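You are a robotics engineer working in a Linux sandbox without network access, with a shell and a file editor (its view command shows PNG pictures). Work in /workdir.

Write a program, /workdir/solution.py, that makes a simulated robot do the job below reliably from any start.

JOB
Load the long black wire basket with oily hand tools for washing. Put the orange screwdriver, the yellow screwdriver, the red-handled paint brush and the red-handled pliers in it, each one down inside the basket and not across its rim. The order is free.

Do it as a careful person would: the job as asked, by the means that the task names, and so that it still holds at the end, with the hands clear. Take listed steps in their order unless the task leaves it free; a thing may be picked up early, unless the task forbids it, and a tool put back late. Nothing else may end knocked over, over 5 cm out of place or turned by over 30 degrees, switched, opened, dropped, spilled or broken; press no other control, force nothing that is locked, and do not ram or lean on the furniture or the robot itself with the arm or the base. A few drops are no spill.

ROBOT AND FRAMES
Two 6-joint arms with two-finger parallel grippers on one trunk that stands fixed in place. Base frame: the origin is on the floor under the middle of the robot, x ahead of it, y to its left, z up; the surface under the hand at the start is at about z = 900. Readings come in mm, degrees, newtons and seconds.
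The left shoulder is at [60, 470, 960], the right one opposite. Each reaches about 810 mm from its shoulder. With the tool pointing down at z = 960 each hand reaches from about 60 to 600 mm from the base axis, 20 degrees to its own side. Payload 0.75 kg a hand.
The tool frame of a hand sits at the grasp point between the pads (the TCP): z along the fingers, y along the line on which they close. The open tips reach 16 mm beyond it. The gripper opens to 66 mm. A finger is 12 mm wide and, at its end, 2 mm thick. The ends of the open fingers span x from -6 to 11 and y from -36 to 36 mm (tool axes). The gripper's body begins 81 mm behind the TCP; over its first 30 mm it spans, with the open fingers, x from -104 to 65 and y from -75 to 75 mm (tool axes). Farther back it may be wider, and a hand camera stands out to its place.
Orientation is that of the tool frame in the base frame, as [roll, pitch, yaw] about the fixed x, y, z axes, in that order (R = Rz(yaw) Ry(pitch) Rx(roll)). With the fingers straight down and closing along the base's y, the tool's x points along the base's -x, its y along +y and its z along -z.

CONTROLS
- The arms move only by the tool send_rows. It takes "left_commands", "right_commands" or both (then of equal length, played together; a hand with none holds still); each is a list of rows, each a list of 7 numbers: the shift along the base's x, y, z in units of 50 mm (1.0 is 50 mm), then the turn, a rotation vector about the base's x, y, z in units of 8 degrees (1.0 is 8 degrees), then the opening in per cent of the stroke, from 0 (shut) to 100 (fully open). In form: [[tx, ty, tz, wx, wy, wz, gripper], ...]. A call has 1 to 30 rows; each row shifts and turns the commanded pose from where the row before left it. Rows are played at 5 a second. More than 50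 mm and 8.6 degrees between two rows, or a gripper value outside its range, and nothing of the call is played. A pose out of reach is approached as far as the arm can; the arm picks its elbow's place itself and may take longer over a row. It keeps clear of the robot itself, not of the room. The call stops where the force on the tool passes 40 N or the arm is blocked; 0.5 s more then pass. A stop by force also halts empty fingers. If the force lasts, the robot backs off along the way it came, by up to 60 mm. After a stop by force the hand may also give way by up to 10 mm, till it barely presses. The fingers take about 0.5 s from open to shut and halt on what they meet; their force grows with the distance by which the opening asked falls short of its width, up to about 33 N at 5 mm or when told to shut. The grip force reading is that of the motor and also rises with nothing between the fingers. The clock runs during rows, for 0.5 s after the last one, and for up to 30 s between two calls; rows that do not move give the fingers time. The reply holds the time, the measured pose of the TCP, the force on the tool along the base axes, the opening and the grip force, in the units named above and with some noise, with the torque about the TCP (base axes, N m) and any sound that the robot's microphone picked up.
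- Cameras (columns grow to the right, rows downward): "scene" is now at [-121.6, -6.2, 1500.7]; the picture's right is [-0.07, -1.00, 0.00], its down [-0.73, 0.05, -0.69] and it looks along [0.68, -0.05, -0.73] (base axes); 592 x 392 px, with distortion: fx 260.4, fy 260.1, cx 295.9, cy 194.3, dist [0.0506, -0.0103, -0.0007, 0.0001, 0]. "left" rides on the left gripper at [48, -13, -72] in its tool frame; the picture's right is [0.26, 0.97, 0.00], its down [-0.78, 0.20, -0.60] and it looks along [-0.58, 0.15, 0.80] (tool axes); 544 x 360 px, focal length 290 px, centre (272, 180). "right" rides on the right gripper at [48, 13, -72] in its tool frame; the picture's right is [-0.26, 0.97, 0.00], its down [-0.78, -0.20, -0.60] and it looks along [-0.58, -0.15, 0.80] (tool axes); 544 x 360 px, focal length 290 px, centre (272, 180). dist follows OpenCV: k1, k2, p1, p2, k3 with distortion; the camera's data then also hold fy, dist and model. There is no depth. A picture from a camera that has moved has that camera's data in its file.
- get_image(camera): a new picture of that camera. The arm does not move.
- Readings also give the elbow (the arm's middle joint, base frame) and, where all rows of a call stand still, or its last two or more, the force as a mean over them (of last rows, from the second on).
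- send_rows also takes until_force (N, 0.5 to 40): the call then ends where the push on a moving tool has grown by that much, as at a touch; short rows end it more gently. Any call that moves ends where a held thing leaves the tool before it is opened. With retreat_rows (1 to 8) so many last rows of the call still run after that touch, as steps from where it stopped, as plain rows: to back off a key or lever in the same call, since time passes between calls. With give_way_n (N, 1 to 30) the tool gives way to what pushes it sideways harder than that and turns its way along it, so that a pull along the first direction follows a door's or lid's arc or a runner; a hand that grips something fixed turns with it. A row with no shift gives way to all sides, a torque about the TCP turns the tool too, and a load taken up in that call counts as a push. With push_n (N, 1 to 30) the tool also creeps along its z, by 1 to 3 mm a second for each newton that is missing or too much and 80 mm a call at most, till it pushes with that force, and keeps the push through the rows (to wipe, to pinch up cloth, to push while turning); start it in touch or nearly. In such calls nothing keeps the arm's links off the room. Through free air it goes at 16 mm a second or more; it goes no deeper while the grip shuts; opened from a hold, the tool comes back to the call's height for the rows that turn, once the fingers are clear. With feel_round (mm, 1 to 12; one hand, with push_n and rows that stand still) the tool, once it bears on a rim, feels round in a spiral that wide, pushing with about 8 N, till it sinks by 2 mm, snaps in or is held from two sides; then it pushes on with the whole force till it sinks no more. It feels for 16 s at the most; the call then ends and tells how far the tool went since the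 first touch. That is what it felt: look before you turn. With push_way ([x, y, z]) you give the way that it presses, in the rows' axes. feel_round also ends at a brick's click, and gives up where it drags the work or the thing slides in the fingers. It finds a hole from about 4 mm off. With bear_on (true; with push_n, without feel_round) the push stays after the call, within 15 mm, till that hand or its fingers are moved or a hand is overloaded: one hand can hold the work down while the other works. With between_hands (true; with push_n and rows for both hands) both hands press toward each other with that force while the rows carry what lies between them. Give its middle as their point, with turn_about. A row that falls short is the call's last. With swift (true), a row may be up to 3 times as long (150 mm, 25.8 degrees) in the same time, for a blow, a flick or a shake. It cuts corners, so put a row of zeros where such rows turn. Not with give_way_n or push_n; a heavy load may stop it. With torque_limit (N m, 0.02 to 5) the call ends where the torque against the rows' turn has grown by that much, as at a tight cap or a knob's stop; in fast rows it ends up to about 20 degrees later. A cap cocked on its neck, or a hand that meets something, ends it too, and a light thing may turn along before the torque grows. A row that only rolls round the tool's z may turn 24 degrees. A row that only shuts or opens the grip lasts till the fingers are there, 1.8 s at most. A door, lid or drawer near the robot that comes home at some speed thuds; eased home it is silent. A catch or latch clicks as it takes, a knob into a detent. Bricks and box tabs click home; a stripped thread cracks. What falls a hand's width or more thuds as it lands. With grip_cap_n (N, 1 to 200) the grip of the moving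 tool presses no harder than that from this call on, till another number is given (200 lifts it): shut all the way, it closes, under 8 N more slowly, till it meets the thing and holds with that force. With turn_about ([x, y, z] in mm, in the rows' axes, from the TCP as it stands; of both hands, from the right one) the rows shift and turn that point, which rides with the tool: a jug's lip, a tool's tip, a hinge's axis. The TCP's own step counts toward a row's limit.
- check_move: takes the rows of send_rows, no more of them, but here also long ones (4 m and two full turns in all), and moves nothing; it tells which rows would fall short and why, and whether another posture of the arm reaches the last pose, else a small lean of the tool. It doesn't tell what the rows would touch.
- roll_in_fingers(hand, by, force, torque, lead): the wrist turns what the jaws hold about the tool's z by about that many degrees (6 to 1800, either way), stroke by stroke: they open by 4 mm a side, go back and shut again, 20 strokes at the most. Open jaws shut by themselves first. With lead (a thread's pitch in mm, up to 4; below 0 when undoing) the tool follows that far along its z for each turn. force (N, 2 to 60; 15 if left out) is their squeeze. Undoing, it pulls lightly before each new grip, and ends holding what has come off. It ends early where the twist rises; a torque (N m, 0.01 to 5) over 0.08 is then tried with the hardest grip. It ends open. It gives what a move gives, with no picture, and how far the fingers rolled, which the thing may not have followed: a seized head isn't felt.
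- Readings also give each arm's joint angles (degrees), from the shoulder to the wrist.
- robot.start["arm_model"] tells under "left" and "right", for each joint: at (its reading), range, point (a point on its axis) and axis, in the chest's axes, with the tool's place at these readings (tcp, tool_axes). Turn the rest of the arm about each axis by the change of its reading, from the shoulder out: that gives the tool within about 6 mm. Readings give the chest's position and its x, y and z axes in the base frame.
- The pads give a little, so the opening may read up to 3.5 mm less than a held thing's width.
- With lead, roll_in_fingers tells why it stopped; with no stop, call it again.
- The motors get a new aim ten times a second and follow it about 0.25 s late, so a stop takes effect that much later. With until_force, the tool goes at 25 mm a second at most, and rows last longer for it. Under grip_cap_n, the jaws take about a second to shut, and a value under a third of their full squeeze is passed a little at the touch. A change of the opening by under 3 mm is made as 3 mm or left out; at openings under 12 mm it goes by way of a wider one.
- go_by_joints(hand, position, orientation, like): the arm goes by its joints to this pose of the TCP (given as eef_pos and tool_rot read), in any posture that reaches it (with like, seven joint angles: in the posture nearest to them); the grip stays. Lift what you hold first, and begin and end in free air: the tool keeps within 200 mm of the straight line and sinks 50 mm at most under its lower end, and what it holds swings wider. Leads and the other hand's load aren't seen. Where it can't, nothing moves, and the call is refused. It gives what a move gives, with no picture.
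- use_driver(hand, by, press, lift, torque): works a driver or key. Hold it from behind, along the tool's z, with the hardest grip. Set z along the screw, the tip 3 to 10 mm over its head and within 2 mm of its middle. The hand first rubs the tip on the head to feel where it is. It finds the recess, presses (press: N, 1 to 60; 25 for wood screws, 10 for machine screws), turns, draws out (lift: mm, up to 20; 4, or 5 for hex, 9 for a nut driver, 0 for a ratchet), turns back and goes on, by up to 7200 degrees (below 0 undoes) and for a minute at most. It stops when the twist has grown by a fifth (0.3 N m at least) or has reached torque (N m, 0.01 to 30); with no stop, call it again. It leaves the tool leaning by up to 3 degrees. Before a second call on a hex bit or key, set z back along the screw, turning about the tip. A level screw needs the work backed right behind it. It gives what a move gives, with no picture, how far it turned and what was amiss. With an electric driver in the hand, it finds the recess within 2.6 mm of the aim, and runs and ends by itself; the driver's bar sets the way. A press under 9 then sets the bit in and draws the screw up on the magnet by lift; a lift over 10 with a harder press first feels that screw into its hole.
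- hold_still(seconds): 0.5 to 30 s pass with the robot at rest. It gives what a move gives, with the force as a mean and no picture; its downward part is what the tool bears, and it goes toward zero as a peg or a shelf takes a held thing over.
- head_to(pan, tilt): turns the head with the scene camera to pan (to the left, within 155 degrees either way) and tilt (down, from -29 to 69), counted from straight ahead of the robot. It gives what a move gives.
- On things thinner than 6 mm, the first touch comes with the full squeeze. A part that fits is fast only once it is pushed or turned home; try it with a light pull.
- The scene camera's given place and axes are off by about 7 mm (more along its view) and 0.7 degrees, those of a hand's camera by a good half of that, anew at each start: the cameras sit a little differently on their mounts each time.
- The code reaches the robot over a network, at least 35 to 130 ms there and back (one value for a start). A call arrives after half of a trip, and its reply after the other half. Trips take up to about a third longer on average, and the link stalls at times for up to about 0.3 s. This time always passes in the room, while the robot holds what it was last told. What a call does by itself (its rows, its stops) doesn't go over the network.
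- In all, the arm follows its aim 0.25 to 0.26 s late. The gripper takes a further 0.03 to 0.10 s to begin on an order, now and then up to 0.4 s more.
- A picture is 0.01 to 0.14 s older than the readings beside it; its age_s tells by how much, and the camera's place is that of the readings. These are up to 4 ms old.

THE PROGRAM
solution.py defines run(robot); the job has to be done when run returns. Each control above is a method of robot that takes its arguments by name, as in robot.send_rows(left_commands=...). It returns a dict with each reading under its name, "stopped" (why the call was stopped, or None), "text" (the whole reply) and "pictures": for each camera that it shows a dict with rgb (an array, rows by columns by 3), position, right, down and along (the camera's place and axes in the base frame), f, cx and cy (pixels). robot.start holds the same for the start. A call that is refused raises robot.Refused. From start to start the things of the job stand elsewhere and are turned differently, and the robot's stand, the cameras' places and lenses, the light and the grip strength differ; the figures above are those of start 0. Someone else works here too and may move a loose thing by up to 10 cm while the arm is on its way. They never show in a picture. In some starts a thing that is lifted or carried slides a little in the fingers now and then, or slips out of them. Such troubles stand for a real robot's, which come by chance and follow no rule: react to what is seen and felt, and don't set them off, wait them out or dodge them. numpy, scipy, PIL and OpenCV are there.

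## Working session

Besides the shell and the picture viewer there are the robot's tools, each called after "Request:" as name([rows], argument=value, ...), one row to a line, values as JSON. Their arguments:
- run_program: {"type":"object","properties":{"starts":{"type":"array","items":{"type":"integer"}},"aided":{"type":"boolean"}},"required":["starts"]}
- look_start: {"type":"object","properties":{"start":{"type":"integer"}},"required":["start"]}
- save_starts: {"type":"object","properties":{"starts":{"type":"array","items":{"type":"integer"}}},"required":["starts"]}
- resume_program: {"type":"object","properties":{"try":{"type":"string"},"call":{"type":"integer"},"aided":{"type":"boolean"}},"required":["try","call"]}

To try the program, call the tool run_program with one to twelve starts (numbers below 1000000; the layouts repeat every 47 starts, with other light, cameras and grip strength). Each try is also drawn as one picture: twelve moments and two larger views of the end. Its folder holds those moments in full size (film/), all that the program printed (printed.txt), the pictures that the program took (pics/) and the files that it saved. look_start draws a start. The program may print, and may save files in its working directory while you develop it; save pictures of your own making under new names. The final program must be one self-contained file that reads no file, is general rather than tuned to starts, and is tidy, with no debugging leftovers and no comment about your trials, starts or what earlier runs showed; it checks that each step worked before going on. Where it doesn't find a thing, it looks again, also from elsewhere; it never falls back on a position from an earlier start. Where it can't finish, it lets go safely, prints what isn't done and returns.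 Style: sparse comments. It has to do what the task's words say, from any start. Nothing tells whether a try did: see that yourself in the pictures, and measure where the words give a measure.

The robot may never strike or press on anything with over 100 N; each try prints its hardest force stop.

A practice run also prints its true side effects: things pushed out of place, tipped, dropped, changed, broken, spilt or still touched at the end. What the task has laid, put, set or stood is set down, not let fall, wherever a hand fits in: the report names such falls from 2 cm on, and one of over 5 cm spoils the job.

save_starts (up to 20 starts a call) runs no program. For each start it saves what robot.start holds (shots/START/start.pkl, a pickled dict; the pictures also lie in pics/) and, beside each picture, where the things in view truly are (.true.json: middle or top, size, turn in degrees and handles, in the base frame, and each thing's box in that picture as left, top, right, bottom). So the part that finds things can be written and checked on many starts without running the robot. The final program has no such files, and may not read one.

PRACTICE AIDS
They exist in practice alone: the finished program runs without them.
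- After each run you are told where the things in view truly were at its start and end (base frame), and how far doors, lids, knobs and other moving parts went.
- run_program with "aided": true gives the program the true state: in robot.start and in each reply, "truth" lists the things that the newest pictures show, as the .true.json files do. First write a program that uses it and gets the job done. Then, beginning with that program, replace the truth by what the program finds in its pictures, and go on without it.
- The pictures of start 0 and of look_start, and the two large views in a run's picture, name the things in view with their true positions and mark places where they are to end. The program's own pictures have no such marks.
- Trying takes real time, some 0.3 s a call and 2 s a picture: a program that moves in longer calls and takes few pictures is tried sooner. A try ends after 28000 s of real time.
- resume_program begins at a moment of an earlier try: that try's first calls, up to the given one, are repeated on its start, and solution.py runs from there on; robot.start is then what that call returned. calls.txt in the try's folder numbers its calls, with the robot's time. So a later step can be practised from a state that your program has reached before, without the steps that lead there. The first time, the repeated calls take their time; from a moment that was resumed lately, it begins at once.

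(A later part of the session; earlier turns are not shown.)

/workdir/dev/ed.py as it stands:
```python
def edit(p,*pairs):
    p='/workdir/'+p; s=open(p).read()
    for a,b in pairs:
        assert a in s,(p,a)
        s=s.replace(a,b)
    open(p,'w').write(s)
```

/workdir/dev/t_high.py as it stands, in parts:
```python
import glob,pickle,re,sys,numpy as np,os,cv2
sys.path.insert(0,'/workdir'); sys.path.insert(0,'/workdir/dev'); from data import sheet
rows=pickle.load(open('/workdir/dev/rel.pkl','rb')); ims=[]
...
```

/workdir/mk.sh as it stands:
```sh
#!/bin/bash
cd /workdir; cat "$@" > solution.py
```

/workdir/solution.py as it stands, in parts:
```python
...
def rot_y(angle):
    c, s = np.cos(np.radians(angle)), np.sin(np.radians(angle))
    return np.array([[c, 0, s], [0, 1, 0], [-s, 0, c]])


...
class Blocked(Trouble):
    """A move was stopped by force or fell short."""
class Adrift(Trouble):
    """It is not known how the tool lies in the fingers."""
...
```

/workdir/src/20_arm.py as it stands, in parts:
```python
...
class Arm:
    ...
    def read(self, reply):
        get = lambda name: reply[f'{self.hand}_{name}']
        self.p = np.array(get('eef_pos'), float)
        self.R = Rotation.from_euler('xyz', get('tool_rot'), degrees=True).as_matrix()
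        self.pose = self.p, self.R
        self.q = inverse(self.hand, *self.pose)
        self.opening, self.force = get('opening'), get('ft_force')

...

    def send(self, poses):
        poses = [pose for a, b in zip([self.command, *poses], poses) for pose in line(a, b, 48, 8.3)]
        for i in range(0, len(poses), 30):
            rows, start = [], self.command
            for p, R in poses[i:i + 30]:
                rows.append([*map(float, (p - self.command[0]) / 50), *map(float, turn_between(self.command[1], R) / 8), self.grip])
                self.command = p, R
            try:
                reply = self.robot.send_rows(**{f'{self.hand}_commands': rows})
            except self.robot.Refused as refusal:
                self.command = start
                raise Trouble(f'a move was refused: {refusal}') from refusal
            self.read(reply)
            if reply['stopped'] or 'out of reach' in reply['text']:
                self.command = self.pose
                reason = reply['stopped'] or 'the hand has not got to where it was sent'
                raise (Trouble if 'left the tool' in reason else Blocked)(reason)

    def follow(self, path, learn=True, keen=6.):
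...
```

```bash
cd /workdir; cat src/70_job.py
```

```text
# ---------------------------------------------------------------- the job

AREA = np.array([215, -720]), np.array([850, 600])
SAG = np.array([0, 0, -4., 0, 0, 0])
HAND_ERROR = np.array([7, 8, 5, 3.5, 3.5, 4.5])  # how far a hand may be from where it reads: shift and turn
ATTEMPTS = 7


class Job:
    def __init__(self, robot):
        self.robot = robot
        self.arms = {hand: Arm(robot, hand) for hand in SIDE}
        self.cameras = {hand: HandCamera(arm) for hand, arm in self.arms.items()}
        self.clutter = Clutter()
        self.basket = self.scene = self.detail = self.contents = None
        self.offset = np.zeros(3)  # of places in the scene picture from the same places as the hands find them
        self.errors = {}  # of each hand over the basket: shift and turn from where it reads to where it is
        self.mirages = []  # leads from the scene picture where a hand's camera found nothing
        self.stock = {}  # area of each tool's colour inside the basket when that tool was lifted
        self.lifted, self.released, self.leaning, self.inside = set(), set(), set(), set()

    def prepare(self):
        """Finds the basket, has the hands' cameras confirm it, and maps what else stands on the bench."""
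        for head in (None, (0, 52), (20, 47), (-20, 47), (0, 45)):
            self.park()
            if head:
                self.robot.head_to(pan=head[0], tilt=head[1])
            self.basket, self.offset = None, np.zeros(3)
            view = self.survey()
            if self.basket.score > .4:
                self.shift_scene(self.basket.centre * UP)
                for hand in sorted(SIDE, key=lambda hand: -SIDE[hand] * self.basket.centre[1]):
                    self.inspect([hand])
                    self.share_offset()
            if self.errors:
                break
        else:
            raise Trouble('the basket was not found')
        view = view.shifted(-self.offset)
        known = [self.basket.corners(10)] + [s.points(tool) for tool in TOOLS if (s := self.on_bench(view, tool))]
        for picture in (view, *(camera.first for camera in self.cameras.values())):
            self.clutter.carve(picture, known)

    def park(self, but=None):
        for hand, arm in self.arms.items():
            if hand != but:
                arm.back_out()
                arm.park()

    # Looking

    def survey(self):
        """Takes a scene picture and updates the basket's place."""
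        view = View(self.robot.get_image(camera='scene')['pictures']['scene']).shifted(-self.offset)
        for arm in self.arms.values():
            for part in arm.parts():
                view.cover(view.free, part, 0)
        detail = cv2.GaussianBlur(view.light, (0, 0), .8) - cv2.GaussianBlur(view.light, (0, 0), 2.5)
        if self.basket is None or likeness(view, detail, self.detail, self.basket) < .8:
            self.basket = find_basket(view, self.basket)
        self.detail = np.where(view.free > .5, detail, 0 if self.detail is None else self.detail)
        return view

    def look_at(self, points, hands=SIDE):
        options = [(*plan_look(self.cameras[hand], points, self.basket), hand) for hand in hands]
        _, pose, hand = max(options, key=lambda option: option[0])
        if pose is None:
            raise Trouble('no hand can get a view')
        self.park(but=hand)
        self.arms[hand].set_opening(66)
        self.arms[hand].swing(*pose)
        return hand, self.cameras[hand].look()

    def inspect(self, hands=SIDE, focus=None):
        """Looks down into the basket. A hand's first look shows its own error, later ones how the basket has shifted."""
        basket = self.basket
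        focus = basket.grid(FLOOR + 15, 3, 9, -15) if focus is None else focus
        hand, view = self.look_at(np.vstack([focus, basket.grid(RIM, 2, 9)]), hands)
        doubt = 1 if self.errors else 2
        error = self.errors.get(hand, SAG)
        fix, wires = fit_to_basket(view, basket, error, HAND_ERROR * [doubt, doubt, 1, 1, 1, 1], 16 + 16 * doubt)
        if (wires[:4] > 30).sum() >= 3:
            change = .6 * (fix - self.errors.setdefault(hand, fix))
            self.basket = replace(basket, centre=basket.centre - change[:3] * [1, 1, 0], yaw=basket.yaw - change[5])
            error = fix - change * [1, 1, 0, 0, 0, 1]
        view = view.shifted(error[:3], error[3:], view.hand[0])
        floor = self.basket.grid(FLOOR + 20, 40, 130, 6)
        cell = 4 * (HALF_WIDTH + 6) * (HALF_LENGTH + 6) / len(floor)
        self.contents = {tool: cell * view.sample(view.paint(tool, floor.mean(0)), floor).sum() for tool in TOOLS}
        return view

    def shows_inside(self, tool):
        """Whether some of the tool's colour is seen in the basket, if need be along one of its walls."""
        for wall in self.basket.grid(FLOOR + 15, 2, 18, -4).reshape(2, -1, 3):
            if self.contents[tool] <= .15 * tool.area:
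                self.inspect(focus=wall)
        return self.contents[tool] > .15 * tool.area

    def share_offset(self):
        """Takes the error that the hands have in common as the scene camera's."""
        if self.errors:
            common = np.mean(list(self.errors.values()), 0) * [1, 1, 0, 0, 0, 0]
            self.errors = {hand: error - common for hand, error in self.errors.items()}
            self.shift_scene(common[:3])

    def shift_scene(self, offset):
        self.offset = self.offset + offset
        self.basket = replace(self.basket, centre=self.basket.centre - offset)

    def on_bench(self, view, tool, low=AREA[0], high=AREA[1]):
        """The tool as it lies outside the basket, unless the other tool of its colour fits that place better."""
        view = view.without(self.basket.corners(-4))
        odds = lambda kind, s: s.score - .15 * (kind in self.lifted)
        for _ in range(4):
            seen = find_tool(view, tool, self.basket, low, high)
            if seen is None or seen.match < .2 or seen.score < .15:
                return None
            middle = seen.middle(tool)[:2]
            if view.hand is None and any(length(middle - place) < 30 for kind, place in self.mirages if kind is tool):
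                view = view.without(seen.points(tool), 7)
                continue
            rivals = [(other, find_tool(view, other, self.basket, middle - 130, middle + 130))
                      for other in TOOLS if other is not tool and other.hues == tool.hues]
            better = [(other, s) for other, s in rivals
                      if s and odds(other, s) > odds(tool, seen) and length(s.middle(other)[:2] - middle) < 75]
            if not better:
                return seen
            view = view.without(better[0][1].points(better[0][0]), 7)
        return None

    def or_standing(self, view, tool, lying, near, margin):
        """The lying sighting, unless a screwdriver that has been dropped fits better standing on its butt."""
        if tool in self.lifted & {ORANGE, YELLOW}:
            seen = find_standing(view, tool, near)
            if seen.match > .5 and seen.seen > .3 and (lying is None or seen.score > lying.score - lying.fill + margin):
                return seen
        return lying

    def on_rim(self, view, tool):
        """The tool as it lies across the rim, if both a hand's picture and the scene picture show it at that height."""
        middle, reach = self.basket.centre[:2], np.array([HALF_WIDTH + 90, HALF_LENGTH + 60])
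        seen = find_tool(view, tool, self.basket, middle - reach, middle + reach, level=RIM + 3)
        if seen and seen.match > .6 and seen.seen > .3 and seen.fill > .3:
            again = find_tool(self.scene, tool, self.basket, seen.point[:2] - 30, seen.point[:2] + 30,
                              seen.yaw + np.arange(-12, 13, 6), RIM + 3)
            if again and again.clear and length(again.point - seen.point) < 40:
                return seen
        return None

    def search(self, tool):
        """Looks over the bench with the hands' cameras."""
        x, y, _ = self.basket.centre
        for middle in np.array([[x + 130, y], [x - 130, y], [x - 80, y - 330], [x + 130, y - 400], [x - 30, y + 350]]):
            patch = [[*(middle + d), BENCH] for d in itertools.product((-70, 0, 70), range(-180, 181, 60))]
            _, view = self.look_at(np.array(patch))
            seen = self.on_bench(view, tool, np.maximum(middle - 260, AREA[0]), middle + 260)
            if seen and seen.clear and seen.score > .4:
                return seen
        return None

    def sight(self, hold, lead, reach, yaws=range(0, 360, 6)):
        view = self.cameras[hold.hand].look()
        low, high = lead.point[:2] - reach, lead.point[:2] + reach
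        seen = best_of(find_tool(view, form, self.basket, low, high, yaws, lead.level, lead) for form in hold.tool.forms(hold.grip))
        seen = self.or_standing(view, hold.tool, seen, lead.point, -.05 if lead.upright else .2)
        if seen and seen.upright and lead.upright:
            seen.axes = lead.axes
        return seen if seen and seen.clear and seen.point[0] > bench_edge(self.scene) - 25 else None

    # Taking a tool

    def approach(self, tool, lead, failed):
        """Brings a hand over the tool, and plans anew as long as things turn out to lie elsewhere."""
        for _ in range(5):
            basket = self.basket
            if lead.upright:
                lead = facing_a_hand(tool, lead, basket, self.clutter)
            hold = plan_pick(tool, lead, basket, self.clutter, failed)
            if hold is None:
                raise Trouble('it is out of reach')
            arm = self.arms[hold.hand]
            self.park(but=hold.hand)
            arm.set_opening(66)
            arm.swing(*hold.above(lead, 165))
            self.survey()
            seen = self.sight(hold, lead, 170)
            if seen is None:
                failed.append(hold)
                self.mirages.append((tool, lead.middle(tool)[:2]))
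                raise Trouble('it was not seen from above')
            offset = seen.middle(tool) - lead.middle(tool)
            if length(offset) < 35 and length(turn_between(seen.axes, lead.axes)) < 22 and self.basket is basket:
                return hold, seen
            lead = replace(seen, point=seen.point - offset * (length(offset) < 35))
        raise Trouble('it was seen in a new place each time')

    def follow_down(self, hold, last, slack):
        """Sights the tool again; a shift along the line of sight alone is the picture's doubt about its height."""
        arm = self.arms[hold.hand]
        seen = self.sight(hold, last, 30, last.yaw + np.arange(-12, 13, 4))
        if seen:
            was, now = (hold.pose(s)[0] - arm.p - arm.R @ self.cameras[hold.hand].place for s in (last, seen))
            if min(length(now - was), length(now * was[2] / now[2] - was)) < slack:
                return seen
        raise Trouble('it is no longer under the hand')

    def grasp(self, hold, seen):
        arm = self.arms[hold.hand]
        arm.set_opening(hold.width + hold.tool.slack)
        for height, slack in ((85, 32), (45, 18), (22, 14)):
            arm.way_out = hold.above(seen, 165)
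            arm.move(*hold.above(seen, height), step=20 if height > 50 else 10, within=1.5)
            seen = self.follow_down(hold, seen, slack)
        if seen.level > BENCH or seen.upright:
            arm.move(*hold.pose(seen), step=6, within=1.)
        else:
            p, R = hold.above(seen, 12)
            arm.move(p, R, step=6, within=1.)
            arm.way_out = hold.lifted((p, R), 150)
            arm.touch_down(p, R, R[:, 2], p[2] - 12)
            if all(arm.p[2] - hold.pose(s)[0][2] > 5.5 for s in (seen, self.follow_down(hold, seen, 22))):
                raise Trouble('a finger has not come down to the bench')
            if abs(hold.axes[2, 1]) > .05:
                arm.set_opening(hold.width + RELEASE)
                arm.touch_down(arm.p, R, R[:, 2], arm.p[2] - 6 * abs(hold.axes[2, 1]))
            elif hold.tool.height > 15:
                arm.move(*hold.lifted(arm.pose, 4))
        start = arm.pose
        arm.set_opening(0)
        arm.set_opening(0)
        if abs(arm.opening - hold.width + 1) > 8:
            raise Trouble(f'the fingers shut to {arm.opening:.0f} mm')
        arm.load, hold.width = hold.load(), max(hold.width, arm.opening + 1)
        self.lifted.add(hold.tool)
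        self.released.discard(hold.tool)
        arm.glide(plan_lift(hold, start, self.basket, self.clutter, bench_edge(self.scene)))
        arm.way_out = None
        return seen

    def check_hold(self, hold):
        """A picture with the held tool blanked out, and the hold as it is now."""
        arm, forms = self.arms[hold.hand], hold.tool.forms(hold.grip)
        view = self.cameras[hold.hand].look(empty=False)
        p, R = view.hand
        axes = R @ hold.axes.T
        seen = best_of(find_in_hand(view, form, (p - axes @ hold.place, axes), hold.grip[2]) for form in forms)
        now = replace(hold, place=(p - seen.point) @ seen.axes, axes=seen.axes.T @ R)
        if not arm.holding or seen.match < (.33 if now.like(hold) else .6):
            arm.load = np.vstack([arm.load @ rot_y(swing) for swing in range(0, 360, 20)])
            raise Adrift('it is not in the fingers as it was taken')
        for shell in itertools.chain(*(form.shells for form in forms)):
            view.cover(view.free, seen.point + shell @ seen.axes.T, 0, 5)
        if now.like(hold):
            return view, hold
        arm.load = now.load()
        return view, now

    # Putting it down

    def descend(self, hold, drop):
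        """Lowers the tool into the basket; tells whether basket and hold have stayed as they were, and gives the hold."""
        arm, basket = self.arms[hold.hand], self.basket
        (top, R), (bottom, _) = drop.hover, drop.release
        aim = lambda share: (top + (bottom - top) * share - fix[:3], rotation(-fix[3:]) @ R)
        fix = prior = self.errors.get(hold.hand, SAG) * [1, 1, 1, 0, 0, 1]
        for share in (0, .45, 1):
            self.survey()
            view, now = self.check_hold(hold)
            if now is not hold or self.basket is not basket:
                return False, now
            found, wires = fit_to_basket(view, basket, prior, HAND_ERROR * .7, 16)
            if wires[:2].min() > 40 and length(found[:3] - prior[:3]) < 15:
                fix = found
            arm.way_out = aim(0)
            arm.move(*aim(share), step=12, within=1.5)
        self.survey()
        return self.basket is basket, hold

    def put_in(self, hold):
        arm = self.arms[hold.hand]
        _, hold = self.check_hold(hold)
        blocked = False
        for _ in range(5):
            drop = plan_drop(hold, self.basket)
            if drop is None or drop.cost > 380:
                raise Trouble('the basket is out of reach with this hold')
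            arm.swing(*drop.hover)
            try:
                there, hold = self.descend(hold, drop)
            except Blocked:
                if blocked:
                    raise
                there, blocked = False, True
            if there:
                return self.release(hold)
            arm.back_out()
        raise Trouble('it could not be brought into the basket')

    def release(self, hold):
        """Lets go and draws back; shutting the fingers then shows whether the tool has stayed on one of them."""
        arm = self.arms[hold.hand]
        low, high = arm.pose, arm.way_out
        self.released.add(hold.tool)
        arm.let_go(hold.width + RELEASE)
        for wider in (2, 3):
            arm.move(*high, step=15)
            arm.set_opening(0)
            arm.set_opening(0)
            if arm.opening < 3.5:
                break
            arm.move(*low, step=12)
            arm.let_go(hold.width + wider * RELEASE)
        arm.back_out()
        arm.let_go(66)

    def tip_in(self, tool, earlier):
        """Strokes along the rim with shut fingers as long as the tool is seen leaning out over it."""
        for strokes in range(4):
            self.park()
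            y = leaning_out(self.survey(), earlier, self.basket)
            if y is None:
                return self.leaning.discard(tool)
            self.leaning.add(tool)
            stroke = strokes < 3 and plan_stroke(self.basket, y)
            if not stroke:
                raise Trouble('it leans out over the rim')
            hand, ends, R = stroke
            arm, error = self.arms[hand], self.errors.get(hand, SAG)[:3]
            arm.set_opening(0)
            arm.swing(*within_reach(hand, ends[0] + 80 * UP, R))
            for p in ends:
                arm.move(p - error, R, step=10, within=3.)

    def relay(self, hold, origin):
        """A place on the bench where the held tool is easier to take."""
        others = [s.points(tool) for tool in TOOLS
                  if tool not in self.inside | {hold.tool} and (s := self.on_bench(self.scene, tool))]
        bare = self.scene.without(self.basket.corners(20), 3)
        for shell in hold.tool.shells:
            bare.cover(bare.free, origin.point + shell @ origin.axes.T, 0, 5)
        origin = Sighting(np.r_[origin.point[:2], BENCH + hold.tool.height], rot_z(origin.yaw))
        return plan_relay(hold, origin, self.basket, self.clutter, others + [litter(bare)], bench_edge(self.scene))

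    def set_down(self, hold, spot):
        """Lays the held tool on the bench; with a weak hold it stays just over the bench on the way."""
        arm = self.arms[hold.hand]
        arm.back_out()
        flat = hold.pose(spot)
        p, R = hold.lifted(flat, max(5, BENCH + 20 - arm.lowest(*flat)))
        above = hold.lifted(flat, max(170, p[2] - flat[0][2]))
        if hold.firm and not (length(arm.p - above[0]) < 40 and length(turn_between(arm.R, R)) < 15):
            arm.swing(*above)
        arm.way_out = above
        arm.move(p, R, step=12, within=2.)
        arm.touch_down(p, R, flat[0] - p, flat[0][2])
        arm.let_go(hold.width + hold.tool.slack)

    # The whole of it

    def locate(self, tool):
        """Where the tool lies; None if it is down in the basket."""
        self.park()
        self.scene = self.survey()
        lead = self.on_bench(self.scene, tool)
        lead = lead and self.or_standing(self.scene.without(self.basket.corners(-4)), tool, lead, lead.middle(tool), .05)
        if lead is None or (tool in self.lifted and not (lead.plain or lead.upright)):
            across = self.on_rim(self.inspect(), tool)
            if across:
                return across
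            if tool in self.lifted and self.contents[tool] > 1.1 * self.stock[tool] + .15 * tool.area:
                return None
        lead = lead or self.search(tool)
        if lead is None and not (tool in self.released and self.shows_inside(tool)):
            self.mirages.clear()
            raise Lost('it was not found')
        return lead

    def carry(self, tool, lead, failed):
        earlier = self.scene.without(self.basket.corners(4)).without(lead.points(tool), 7)
        hold, seen = self.approach(tool, lead, failed)
        arm = self.arms[hold.hand]
        try:
            seen = self.grasp(hold, seen)
            if hold.firm:
                self.put_in(hold)
            else:
                self.set_down(hold, self.relay(hold, seen))
        except Trouble as trouble:
            failed.append(hold)
            if arm.holding and hold.firm:
                straight_back = isinstance(trouble, Adrift) and not seen.upright and self.basket.clearance(seen.points(tool)) > 0
                self.set_down(hold, seen if straight_back else self.relay(hold, seen))
            raise
        finally:
            if arm.grip == 0:
                arm.let_go(max(arm.opening, hold.width) + RELEASE)
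        if tool in self.released:
            self.tip_in(tool, earlier)

    def load(self, tool):
        self.stock[tool] = self.contents[tool]
        failed, misses = [], 0
        for attempt in range(ATTEMPTS + 1):
            try:
                lead = self.locate(tool)
                if lead is None:
                    self.inside.add(tool)
                    return
                if attempt < ATTEMPTS:
                    self.carry(tool, lead, failed)
            except Trouble as error:
                print(f'{tool.name}: {error}')
                misses += isinstance(error, Lost)
                if misses == 2:
                    return

    def review(self):
        """Strikes off any tool that is seen outside the basket or across its rim after all."""
        above = self.inspect()
        self.park()
        self.scene = self.survey()
        for tool in TOOLS:
            seen = self.on_bench(self.scene, tool)
            if (seen and seen.plain) or self.on_rim(above, tool):
                self.inside.discard(tool)


def run(robot):
    job = Job(robot)
    try:
        job.prepare()
        for _ in range(2):
            left = [tool for tool in TOOLS if tool not in job.inside]
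            for tool in left:
                job.load(tool)
            if left:
                job.review()
    except (Trouble, robot.Refused) as trouble:
        print(f'Stopped: {trouble}')
    missing = [tool.name for tool in TOOLS if tool not in job.inside - job.leaning]
    print('Not down in the basket: ' + ', '.join(missing) if missing else 'All four tools are in the basket.')
```

```bash
cd /workdir; ls runs | tail -25; grep -n -i "left the tool" -r runs/05[01]_*/notes.txt runs/05[01]_*/printed.txt runs/05[01]_*/calls.txt 2>/dev/null | cut -c1-300 | head -20; cat runs/051_start260/printed.txt | head -30
```

```text
046_start250
046_start251
046_start252
046_start253
046_start254
046_start255
047_start248
048_start248
049_start246
049_start248
049_start249
049_start251
049_start252
049_start255
050_start248
051_start246
051_start252
051_start254
051_start256
051_start257
051_start258
051_start259
051_start260
051_start261
051_start262
runs/051_start246/notes.txt:39:   STOP call 115 stopped in row 7 (right hand): the held thing left the tool [([299.8, 4.3, 960.3], [9.2, 17.0, 3.4], 538)]
runs/051_start246/notes.txt:40:  PRINT orange screwdriver: stopped in row 7 (right hand): the held thing left the tool; the commanded pose is now the measured one
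runs/051_start257/notes.txt:83:   STOP call 241 stopped in row 6 (left hand): the held thing left the tool [([353.1, 231.3, 964.3], [3.4, -1.1, 2.2], 428)]
runs/051_start257/notes.txt:84:  PRINT paint brush: stopped in row 6 (left hand): the held thing left the tool; the commanded pose is now the measured one
runs/051_start257/notes.txt:94:   STOP call 281 stopped in row 10 (left hand): the held thing left the tool [([351.2, 231.8, 1025.8], [-0.2, 2.1, -1.4], 447)]
runs/051_start257/notes.txt:95:  PRINT paint brush: stopped in row 10 (left hand): the held thing left the tool; the commanded pose is now the measured one
runs/051_start260/notes.txt:44:   STOP call 120 stopped in row 3 (left hand): the held thing left the tool [([454.6, 222.0, 1169.2], [-4.4, 2.2, -6.1], 563)]
runs/051_start246/printed.txt:1:orange screwdriver: stopped in row 7 (right hand): the held thing left the tool; the commanded pose is now the measured one
runs/051_start257/printed.txt:3:paint brush: stopped in row 6 (left hand): the held thing left the tool; the commanded pose is now the measured one
runs/051_start257/printed.txt:4:paint brush: stopped in row 10 (left hand): the held thing left the tool; the commanded pose is now the measured one
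orange screwdriver: stopped in row 1 (left hand): the force on the tool passed its limit at 40 N (the readings are from after the stop); the commanded pose is now the measured one
All four tools are in the basket.
```

```bash
cd /workdir; cat src/60_plan.py
```

```text
# ---------------------------------------------------------------- planning

RELEASE = 9.  # how much wider than the handle the fingers open to let it go


@dataclass
class Hold:
    """A way to hold a tool: the hand's place and axes in the tool's frame."""
    hand: str
    tool: Tool
    grip: tuple
    place: np.ndarray
    axes: np.ndarray
    width: float
    effort: float
    firm: bool  # if not, it only serves to shift the tool on the bench

    def pose(self, sighting):
        axes = rot_z(sighting.yaw) @ rot_y(-90 * sighting.upright)
        return sighting.point + axes @ self.place, axes @ self.axes

    def above(self, sighting, height):
        """The hand's pose so much above the grip: drawn back along its fingers and, higher up, to where its camera sees more."""
        p, R = self.pose(sighting)
        way = R[:, 2] * height / min(R[2, 2], -.72) + R[:, 0] * [1, 1, 0] * 50 * ramp(height, 60, 165)
        return within_reach(self.hand, p + way, R, 598 if height < 20 else 590)

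    def lifted(self, pose, height):
        """The pose raised as nearly straight up as the pads allow."""
        p, R = pose
        way = UP - R[:, 1] * R[2, 1]
        return within_reach(self.hand, p + way * height / way[2], R, 592)

    def load(self):
        return (self.tool.balls - self.place) @ self.axes

    def like(self, other):
        shift, turn = length(self.place - other.place), length(turn_between(self.axes, other.axes))
        return self.hand == other.hand and shift < 11 and turn < 14


@dataclass
class Drop:
    cost: float
    hover: tuple
    release: tuple


def holds(hand, tool):
    leans = [*np.linspace(-1, 1, 5) * tool.lean] + [lean for lean in (-28, -16, 16, 28) if abs(lean) > tool.lean + 4]
    for (rank, grip), flip, tilt, lean in itertools.product(enumerate(tool.grips), (0, 180), range(-33, 45, 11), leans):
        x, y, way, width, firm = grip
        axes = rot_z(way + flip) @ rot_x(lean) @ rot_y(-tilt) @ DOWN
        width *= 1 + .4 * abs(axes[2, 1])
        if abs(lean) > tool.lean and (width + RELEASE) * abs(axes[2, 1]) > 1.3 * tool.height:  # the upper finger would pass over it
            continue
        lowest = (hand_points(width + tool.slack) @ axes[2]).min()
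        aim = np.array([x, y, 0]) - 2.5 * axes[:, 0]
        place = aim + axes[:, 2] * (-tool.height - lowest - aim[2]) / axes[2, 2]
        firm = firm and abs(lean) <= tool.lean and tilt < 40
        effort = 70 * (rank + abs(lean / tool.lean) ** 1.3) if firm else 320 + 2 * abs(lean) + 10 * rank
        effort += (tilt / 9) ** 2 + 3 * max(0, tilt - 22)
        yield Hold(hand, tool, grip, place, axes, width, effort, firm)


def pick_cost(hold, sighting, basket, clutter):
    p, R = hold.pose(sighting)
    if R[2, 2] > -.45 or not reachable(hold.hand, p, R, 597):
        return np.inf
    on_the_way = hold.above(sighting, 45), hold.above(sighting, 165), hold.lifted((p, R), 120)
    if not all(reachable(hold.hand, *pose, 597) for pose in on_the_way):
        return np.inf
    out_of_view = (sighting.middle(hold.tool) - hold.above(sighting, 165)[0]) @ R[:, 0]
    cost = hold.effort + max(0, stretch(hold.hand, p, R) - 560) ** 2 / 20 + 2 * np.clip(out_of_view, 0, 50)
    down, up = [hold.above(sighting, h) for h in (0, 30, 60, 90, 120)], [hold.lifted((p, R), h) for h in (60, 90, 120)]
    body, load = (np.vstack([p + points @ R.T for p, R in path])
                  for points, path in ((hand_points(hold.width + hold.tool.slack), down + up), (hold.load(), up)))
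    crowding = ramp(clutter.clearance(np.vstack([body, load])), 45, 0) ** 2
    gap = basket.clearance(body)
    return cost + 100 * crowding.max() + 4 * crowding.sum() + max(0, 22 - gap) ** 2 / 2 + 40 * max(0, 8 - gap)


def facing_a_hand(tool, standing, basket, clutter):
    """A standing screwdriver is the same all round; its top side is taken to be the one that a hand gets at best."""
    square = [hold for hand in SIDE for hold in holds(hand, tool) if abs(hold.axes[2, 1]) < .05]
    ways = [replace(standing, axes=rot_z(yaw) @ rot_y(-90)) for yaw in range(0, 360, 15)]
    return min(ways, key=lambda way: min(pick_cost(hold, way, basket, clutter) for hold in square))


def ground(points, side, end, top=0.):
    """Height of the basket under points given in its own frame, with margins to its walls."""
    x, y = np.abs(points[..., 0]), np.abs(points[..., 1])
    inside = (x < HALF_WIDTH - 2.5 - side) & (y < HALF_LENGTH - 2.5 - end)
    hook = (x < 28) & (y > HALF_LENGTH - 2.5 - end)
    return np.where(inside, FLOOR + 20, np.where(hook, RIM + 20, RIM + 10) + top)


def plan_drop(hold, basket):
    """The best way to bring the tool low into the basket with the hand clear of its rim, or None."""
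    tool, hand = hold.tool, hold.hand
    body = hold.place + hand_points(hold.width + RELEASE) @ hold.axes.T
    slants = np.array([[0, SIDE[hand] * s, 1] for s in (0, .6, 1.2)])
    heights = np.arange(0, 121, 20.)
    found = []
    for heading, pitch, roll in itertools.product((90, -90), range(-40, 41, 10), range(-60, 61, 10)):
        A = rot_z(heading) @ rot_y(pitch) @ rot_x(roll)
        R = basket.axes @ A @ hold.axes
        balls = tool.balls @ A.T
        low, high = (balls - tool.radii[:, None]).min(0), (balls + tool.radii[:, None]).max(0)
        margin = HALF_WIDTH - 2.5 - (high[0] - low[0]) / 2
        if margin < 4 or R[2, 2] > -.45 or not reachable(hand, *within_reach(hand, basket.centre + RIM * UP, R)):
            continue
        xs = np.unique(np.array([0, np.sign(R[0, 2]) * max(0, margin - 20)])) - (low[0] + high[0]) / 2
        ys = np.linspace(-HALF_LENGTH + 30 - low[1], HALF_LENGTH - 30 - high[1], 4)
        spots, ways = (np.array(a) for a in zip(*itertools.product([(x, y, 0) for x in xs for y in ys], slants)))
        path = spots[:, None, None] + (ways[:, None] * heights[:, None])[:, :, None]
        hand_at, tool_at = path + body @ A.T, path + balls
        under_tool = np.maximum(ground(tool_at, 0, 22), ground(tool_at, 0, 4, droop(balls - A @ hold.place, 16))) + tool.radii
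        z = np.maximum((ground(hand_at, 4, 14) - hand_at[..., 2]).max((1, 2)), (under_tool - tool_at[..., 2]).max((1, 2)))
        rise = np.maximum(TRAVEL - z - min(low[2], (body @ A[2]).min()), 10)
        release = basket.centre + (spots + z[:, None] * UP + A @ hold.place) @ basket.axes.T
        hover = release + rise[:, None] * ways @ basket.axes.T
        strain = np.maximum(stretch(hand, release, R), stretch(hand, hover, R))
        by_wall = np.where(np.abs(spots[:, :1] + balls[:, 0]) > 27, balls[:, 2] + tool.radii, -999).max(1)
        foot = balls[:, 2].argmin()
        fallen = spots[:, 1:2] + balls[foot, 1] + np.sign(A[1, 0]) * (tool.balls[:, 0] - tool.balls[foot, 0])
        overrun = np.abs(fallen).max(1) - HALF_LENGTH + 15
        fall = z + tool.balance * A[2, 0] - FLOOR + .7 * (z + low[2] - FLOOR)
        _, along, up = tool.balance * A[:, 0] - balls[foot]
        steep = max(0, bearing((abs(along), up)) - 45)  # with its weight over its foot it may stay standing
        snag = 2 * np.maximum(overrun, 0) + 2 * np.maximum(0, z + by_wall - RIM + 15) + .5 * max(0, 18 - margin) ** 2 + 6 * steep
        cost = fall + snag + np.maximum(0, strain - 560) ** 2 / 25 + 20 * (1 + R[2, 2]) + 4 * np.abs(ways[:, 1])
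        found += [Drop(cost[i], (hover[i], R), (release[i], R)) for i in np.flatnonzero((strain < 588) & (z + low[2] < RIM - 25))]
    found.sort(key=lambda drop: drop.cost)
    return next((drop for drop in found if reachable(hand, *drop.hover) and reachable(hand, *drop.release)), None)


def plan_lift(hold, start, basket, clutter, edge):
    """Poses that raise the tool and, as far as there is room, bring it in from the bench's edge."""
    (foot, R), poses, nudge = start, [], np.array([4, 0, 0])
    points = np.vstack([hand_points(hold.width), hold.load()]) @ R.T
    for height in (4, 10, 18, 28, 40, 55, 73, 93, 115, 137, 159):
        for _ in range(min(height // 12, 6)):
            p, _ = hold.lifted((foot + nudge, R), height)
            room = min(basket.clearance(p + points), clutter.clearance(p + points).min())
            if p[0] > edge + 125 or room < 24 or not reachable(hold.hand, p, R, 597):
                break
            foot = foot + nudge
        poses.append(hold.lifted((foot, R), height))
    return poses if hold.firm else poses[:3]


def plan_stroke(basket, y):
    """A hand and the ends of its stroke over the far rim that tips over what leans out at y; or None."""
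    options = []
    for hand, way, heading, tilt, roll in itertools.product(SIDE, (-1, 1), range(-60, 61, 15), (35, 45, 49), range(0, 360, 15)):
        R = rot_z(basket.yaw + heading) @ rot_y(-tilt) @ DOWN @ rot_z(roll)
        ends = [basket.centre + basket.axes @ [HALF_WIDTH + 26, y + way * d, RIM + 12] - 16 * R[:, 2] for d in (-45, 110)]
        if ends[0][2] + (hand_points(0) @ R[2]).min() > RIM + 8 and all(reachable(hand, p, R, 598) for p in ends):
            options.append((max(0, way * y + 130 - HALF_LENGTH) + abs(heading) / 2 - tilt, hand, ends, R))
    return min(options, key=lambda option: option[0])[1:] if options else None


def plan_pick(tool, sighting, basket, clutter, failed=()):
    mistrust = lambda hold: sum(60 * hold.like(other) + 30 * (hold.grip == other.grip) for other in failed)
    options = [(pick_cost(hold, sighting, basket, clutter) + mistrust(hold), hold) for hand in SIDE for hold in holds(hand, tool)]
    options.sort(key=lambda option: option[0])
    best, chosen = np.inf, None
    for cost, hold in options[:24]:
        if cost + 100 < best:
            drop = hold.firm and plan_drop(hold, basket)
            total = cost + (min(drop.cost, 400) if drop else 400 if hold.firm else 150)
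            if total < best:
                best, chosen = total, hold
    return chosen


def plan_relay(hold, origin, basket, clutter, others, edge):
    """A free place on the bench for the held tool, from which it can be taken well into the basket."""
    tool, taken = hold.tool, KDTree(np.vstack([basket.corners(heights=[RIM]), *others]))

    def awkwardness(spot):
        points = spot.points(tool)
        local = basket.local(points)
        hidden = (local[:, 0] > 0) & (np.abs(local[:, 1]) < HALF_LENGTH + 90)
        gap = taken.query(points)[0].min()
        cramped = np.maximum(0, [30 - basket.clearance(points), 45 - gap, edge + 50 - points[:, 0].min()])
        return 150 * hidden.mean() + 12 * cramped.sum() + max(0, 90 - gap)

    def shifted(far, way, turn):
        return Sighting(origin.point + far * rot_z(way)[:, 0], rot_z(origin.yaw + turn))

    if hold.firm:
        ranges, turns, shares = range(0, 401, 50), range(0, 360, 30), [1]
    else:
        ranges, turns, shares = (40, 75, 110), (-30, 0, 30), (.35, .7, 1)
    options = []
    for far, way, turn in itertools.product(ranges, range(0, 360, 20), turns):
        path = [shifted(far * share, way, turn * share) for share in shares]
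        if (far or not way) and reachable(hold.hand, *hold.pose(path[-1])):
            options.append((.15 * far + sum(map(awkwardness, path)), path))
    takers = [(taker, drop.cost) for hand in SIDE for taker in holds(hand, tool)
              if taker.effort < 7 and (drop := plan_drop(taker, basket))]
    best, chosen = np.inf, origin
    for cost, path in sorted(options, key=lambda option: option[0]):
        if takers and cost + min(drop for _, drop in takers) < best:
            cost += min(pick_cost(taker, path[-1], basket, clutter) + drop for taker, drop in takers)
            if cost < best:
                cost += .5 * max(pick_cost(hold, spot, basket, clutter) for spot in path)
                best, chosen = min((best, chosen), (cost, path[-1]), key=lambda option: option[0])
    return chosen


def plan_look(camera, points, basket):
    """Share of the points that the hand's camera can see at best, and the pose for it."""
    hand, view = camera.arm.hand, camera.first
    free = cv2.erode(view.free, np.ones((41, 41)), borderValue=0)
    middle = points.mean(0) * [1, 1, 0]
    heading = bearing(middle - shoulder(hand))
    spots = middle + np.array(list(itertools.product(range(-150, 31, 30), range(-240, 241, 40), TRAVEL + np.array([30, 70, 110]))))
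    found = []
    for tilt, roll in itertools.product((0, 15, 30, 45), range(-150, 151, 20)):
        R = rot_z(heading) @ rot_y(-tilt) @ DOWN @ rot_z(roll)
        places = spots[(stretch(hand, spots, R) < 580) & (spots[:, 2] + (hand_points(66) @ R[2]).min() > TRAVEL)]
        if len(places):
            rays = points - (places + R @ camera.place)[:, None]
            c = rays @ R @ camera.axes
            seen = lookup(free, c[..., :2] / np.maximum(c[..., 2:], 1) * view.f + view.centre)
            for z in (970, RIM):
                passing = points + rays * (np.maximum(z - points[:, 2], 0) / rays[..., 2])[..., None]
                seen *= basket.encloses(passing) == basket.encloses(points)
            found += zip(seen.mean(1) - np.linalg.norm(rays, axis=2).mean(1) / 2000, places, itertools.repeat(R))
    found.sort(key=lambda option: -option[0])
    return next(((share, (p, R)) for share, p, R in found if reachable(hand, p, R)), (-1, None))
```

```bash
cd /workdir; sed -n 36,56p runs/051_start260/notes.txt | cut -c1-260; sed -n 116,135p runs/051_start260/calls.txt | cut -c1-220; cat dev/devlib.py | head -80
```

```text
106  150s touch_down - p[360. -13. 926.] op 55.0 g0 F[-8.1, 15.2, 0.6] exp 931
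107  150s sight S([360. -15. 919.] -93 seen 0.69 m 0.91 f 0.61 st 0 sc 1.27) 
112  154s touch_down - p[366. -23. 923.] op 43.0 g0 F[-7.8, 12.7, 2.0] exp 923
114 LIFT [366. -23. 923.] -> [ 377.  -20. 1082.] straight [ 273.  -20. 1082.] edge 276.0
115  159s grasp S([358. -16. 920.] -93 seen 1.00 m 0.97 f 0.83 st 1 sc 1.56) p[ 375.  -22. 1076.] op 33.4 g26 F[-11.7, 16.3, -8.7]
116  159s check_hold  H(left ora t-43 l-29 + g0) m 0.86 op 33.4 p[ 375.  -22. 1076.] T([377.0, -48.0, 1075.0] yaw -89 tilt 5 z [1047.0, 1102.0])
119  163s check_hold  H(left ora t-43 l-29 + g0) m 0.85 op 33.4 p[ 458.  217. 1195.] T([460.0, 194.0, 1184.0] yaw -87 tilt 20 z [1127.0, 1241.0])
119  163s fit_to_basket [-2.3 -1.3 -1.1 -0.5  0.9  2.9] [95.   0.  87.4  0.   0.  47.8  0.  37.1] 
   STOP call 120 stopped in row 3 (left hand): the held thing left the tool [([454.6, 222.0, 1169.2], [-4.4, 2.2, -6.1], 563)]
120  165s plan_relay S([428. 378. 917.] -33 seen 0.00 m 0.00 f 0.00 st 0 sc 0.00) 
   STOP call 126 stopped in row 1 (left hand):  at 40 N  [([409.5, 369.1, 966.8], [2.4, 3.0, -0.3], 274)]
  PRINT orange screwdriver: stopped in row 1 (left hand): the force on the tool passed its limit at 40 N (the readings are from after the stop); the commanded pose is now the measured one
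135  215s fit_to_basket [-7.2  3.5 -0.2 -2.4 -0.9  3.1] [125.2 180.1 115.3 112.5  61.2 118.6  40.6   0. ] 
135  215s inspect  B([456.  31.] 2.4 0.65) offset [-3.3  7.6  5. ] contents [1940, 6, 6, 8]
135  215s on_rim - 
135  215s locate S([428. 370. 917.] -113 seen 1.00 m 0.53 f 0.64 st 0 sc 1.17) orange screwdriver T([408.0, 334.0, 916.0] yaw -115 tilt 90 z [900.0, 931.0])
135  215s plan_pick H(left ora t11 l0 + g0) S([428. 370. 917.] -113 seen 1.00 m 0.53 f 0.64 st 0 sc 1.17)
140  228s sight S([425. 363. 919.] -115 seen 1.00 m 0.96 f 0.89 st 1 sc 1.76) 
145  232s sight S([424. 363. 920.] -115 seen 1.00 m 0.96 f 0.89 st 0 sc 1.66) 
147  234s sight S([424. 364. 918.] -116 seen 0.96 m 0.97 f 0.87 st 0 sc 1.58) 
149  236s sight S([423. 363. 918.] -116 seen 0.98 m 0.96 f 0.84 st 0 sc 1.54) 
116 159.3 s get_image
117 163.3 s send_rows
118 163.3 s get_image
119 163.6 s get_image
120 165.3 s send_rows
121 169.6 s send_rows
122 176.3 s send_rows
123 182.9 s send_rows
124 184.2 s send_rows
125 188.7 s send_rows
126 189.9 s send_rows
127 191.0 s send_rows
128 192.2 s send_rows
129 195.0 s send_rows
130 201.6 s send_rows
131 206.9 s send_rows
132 207.0 s get_image
133 208.7 s send_rows
134 215.4 s send_rows
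135 215.5 s get_image


import re,pickle,time,traceback
np.set_printoptions(precision=1,suppress=True,linewidth=200)
LOG=[];TRUTH={};NOTES=open('notes.txt','w')
TNAME={'pliers':'ring pliers'}
def note(*a): print(*a,file=NOTES,flush=True)
class Spy:
    def __init__(s,robot): s.r=robot; s.start=robot.start; s.Refused=robot.Refused; s.n=0; s.t=0; s.take(robot.start)
    def take(s,r):
        s.t=r.get('t',s.t)
        for t in r.get('truth',[]): TRUTH[t['name']]=dict(t,t=s.t)
    def __getattr__(s,name):
        def call(**k):
            r=getattr(s.r,name)(**k); s.n+=1; s.take(r); s.last=r
            if name=='get_image': s.pic=r['pictures'][k['camera']]
            if 'out of reach' in r['text']: note('   SHORT call',s.n,[l[:200] for l in r['text'].split('\n') if 'out of reach' in l])
            if r.get('stopped'): note('   STOP call',s.n,re.sub(r'the force on the tool passed its limit|; the comm.*|.the readings.*','',r['stopped']),[(r[h+'_eef_pos'],r[h+'_ft_force'],int(stretch(h,np.array(r[h+'_eef_pos']),Rotation.from_euler('xyz',r[h+'_tool_rot'],degrees=True).as_matrix()))) for h in SIDE if h+'_commands' in k])
            return r
        return call
def fmt(x):
    if isinstance(x,Sighting): return ('UP' if x.upright else '')+'S(%s %.0f seen %.2f m %.2f f %.2f st %.0f sc %.2f)'%(x.point.round(),x.yaw,x.seen,x.match,x.fill,x.strain,x.score)
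    if isinstance(x,Hold):
        G=x.axes; return 'H(%s %s t%.0f l%.0f %s)'%(x.hand,x.tool.name[:3],-np.degrees(np.arcsin(G[2,0]/np.hypot(G[2,0],G[2,2]))),np.degrees(np.arcsin(G[2,1])),('+' if G[0,0]>0 else '-')+(' g%d'%x.tool.grips.index(x.grip) if len(x.tool.grips)>1 else '')+('' if x.firm else ' WEAK'))
    if isinstance(x,Drop): return 'D(c%.0f %s->%s z%s)'%(x.cost,x.hover[0].round(),x.release[0].round(),(x.release[1][:,2]*10).round())
    if isinstance(x,Basket): return 'B(%s %.1f %.2f)'%(x.centre[:2].round(),x.yaw,x.score)
    if isinstance(x,(tuple,list)): return ' '.join(map(fmt,x))
    if isinstance(x,View): return ''
    return str(x)
def truth_of(tool):
    t=TRUTH.get(TNAME.get(tool.name,tool.name))
    return t and 'T(%s yaw %.0f tilt %.0f z %s)'%(t['centre'],t['yaw'],t['tilt'],t['foot_top_z'])
CUR={}
def trace(owner,name,extra=None):
    f=getattr(owner,name) if owner else globals()[name]
    def g(*a,**k):
        for x in a:
            if isinstance(x,Hold): CUR['hold']=x
        r=f(*a,**k); note('%3d %4.0fs'%(SPY.n,SPY.t),name,fmt(r) if r is not None else '-',extra(*a) if extra else ''); return r
    setattr(owner,name,g) if owner else globals().__setitem__(name,g)
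_look=HandCamera.look
def _looklog(self,*a,**k):
    v=_look(self,*a,**k); A=self.arm
    LOG.append(dict(kind='hand',n=SPY.n,hand=A.hand,pose=A.pose,opening=A.opening,pic=SPY.pic,truth=dict(TRUTH),shift=self.SHIFTS[self.votes.argmax()],load=A.load.copy(),
                    hold=CUR.get('hold') and (CUR['hold'].tool.name,CUR['hold'].place,CUR['hold'].axes),basket=CUR.get('job') and (CUR['job'].basket.centre,CUR['job'].basket.yaw),by=traceback.extract_stack()[-2].name))
    return v
HandCamera.look=_looklog
_survey=Job.survey
def _surveylog(self,*a,**k):
    CUR['job']=self; b=self.basket; v=_survey(self,*a,**k)
    if b is not self.basket: note('%3d BASKET'%SPY.n,fmt(self.basket),TRUTH.get('mesh basket',{}).get('top'))
    LOG.append(dict(kind='scene',n=SPY.n,pic=SPY.pic,truth=dict(TRUTH),free=v.free>.5)); return v
Job.survey=_surveylog
arm_state=lambda A:'p%s op %.1f g%.0f F%s'%(A.p.round(),A.opening,SPY.last[A.hand+'_grip_force'],SPY.last[A.hand+'_ft_force'])
trace(None,'plan_pick',lambda t,s,*a:fmt(s)); trace(Job,'sight'); trace(Arm,'touch_down',lambda A,p,*a:arm_state(A)+' exp %.0f'%a[2])
trace(Job,'grasp',lambda j,h,*a:arm_state(j.arms[h.hand])); trace(None,'fit_to_basket'); trace(None,'plan_relay'); trace(Job,'on_rim'); trace(Job,'search'); trace(Job,'shows_inside'); trace(Job,'set_down',lambda j,h,s:fmt(s)+' '+str(truth_of(h.tool)))
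trace(Job,'inspect',lambda j,*a:fmt(j.basket)+' offset %s contents %s'%(j.offset,[int(x) for x in j.contents.values()])); trace(Job,'locate',lambda j,t:t.name+' '+str(truth_of(t))); trace(Job,'check_hold',lambda j,h:'m %.2f op %.1f '%(CUR['best'].match,j.arms[h.hand].opening)+'p%s '%j.arms[h.hand].p.round()+str(truth_of(h.tool)))
trace(Job,'put_in',lambda j,h,*a:fmt(CUR.get('drop'))+' '+str(truth_of(h.tool)))
trace(None,'leaning_out'); trace(None,'plan_stroke'); trace(Job,'tip_in',lambda j,t,e:str(truth_of(t)))
_pl=plan_lift
def plan_lift(hold,start,basket,clutter,edge):
    r=_pl(hold,start,basket,clutter,edge); note('%3d LIFT'%SPY.n,start[0].round(),'->',r[-1][0].round(),'straight',hold.lifted(start,159)[0].round(),'edge',edge); return r
_bo=best_of
def best_of(f): CUR['best']=_bo(f); return CUR['best']
_pd=plan_drop
def plan_drop(*a,**k): CUR['drop']=_pd(*a,**k); return CUR['drop']
_print=print
def print(*a,**k):
    _print(*a,**k)
    if not k: note('  PRINT',*a)
_run=run
def run(robot):
    global SPY
    SPY=Spy(robot)
    try: _run(SPY)
    finally: pickle.dump(LOG,open('log.pkl','wb'))
```

```bash
cd /workdir; python3 - <<'E'
import sys
sys.path.insert(0,'/workdir/dev')
from ed import edit
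edit('src/20_arm.py',
("""                raise (Trouble if 'left the tool' in reason else Blocked)(reason)
""","""                raise self.adrift(reason) if 'left the tool' in reason else Blocked(reason)
"""),
("""    def send(self, poses):
""","""    def adrift(self, reason):
        \"\"\"From now on the load may hang any way round the line between the pads.\"\"\"
        self.load = np.vstack([self.load @ rot_y(swing) for swing in range(0, 360, 20)])
        return Adrift(reason)

    def send(self, poses):
"""))
edit('src/70_job.py',
("""            arm.load = np.vstack([arm.load @ rot_y(swing) for swing in range(0, 360, 20)])
            raise Adrift('it is not in the fingers as it was taken')
""","""            raise arm.adrift('it is not in the fingers as it was taken')
"""))
E
./mk.sh src/*.py dev/devlib.py; python3 -c "import ast;ast.parse(open('solution.py').read())"
```

```text
(no output)
```

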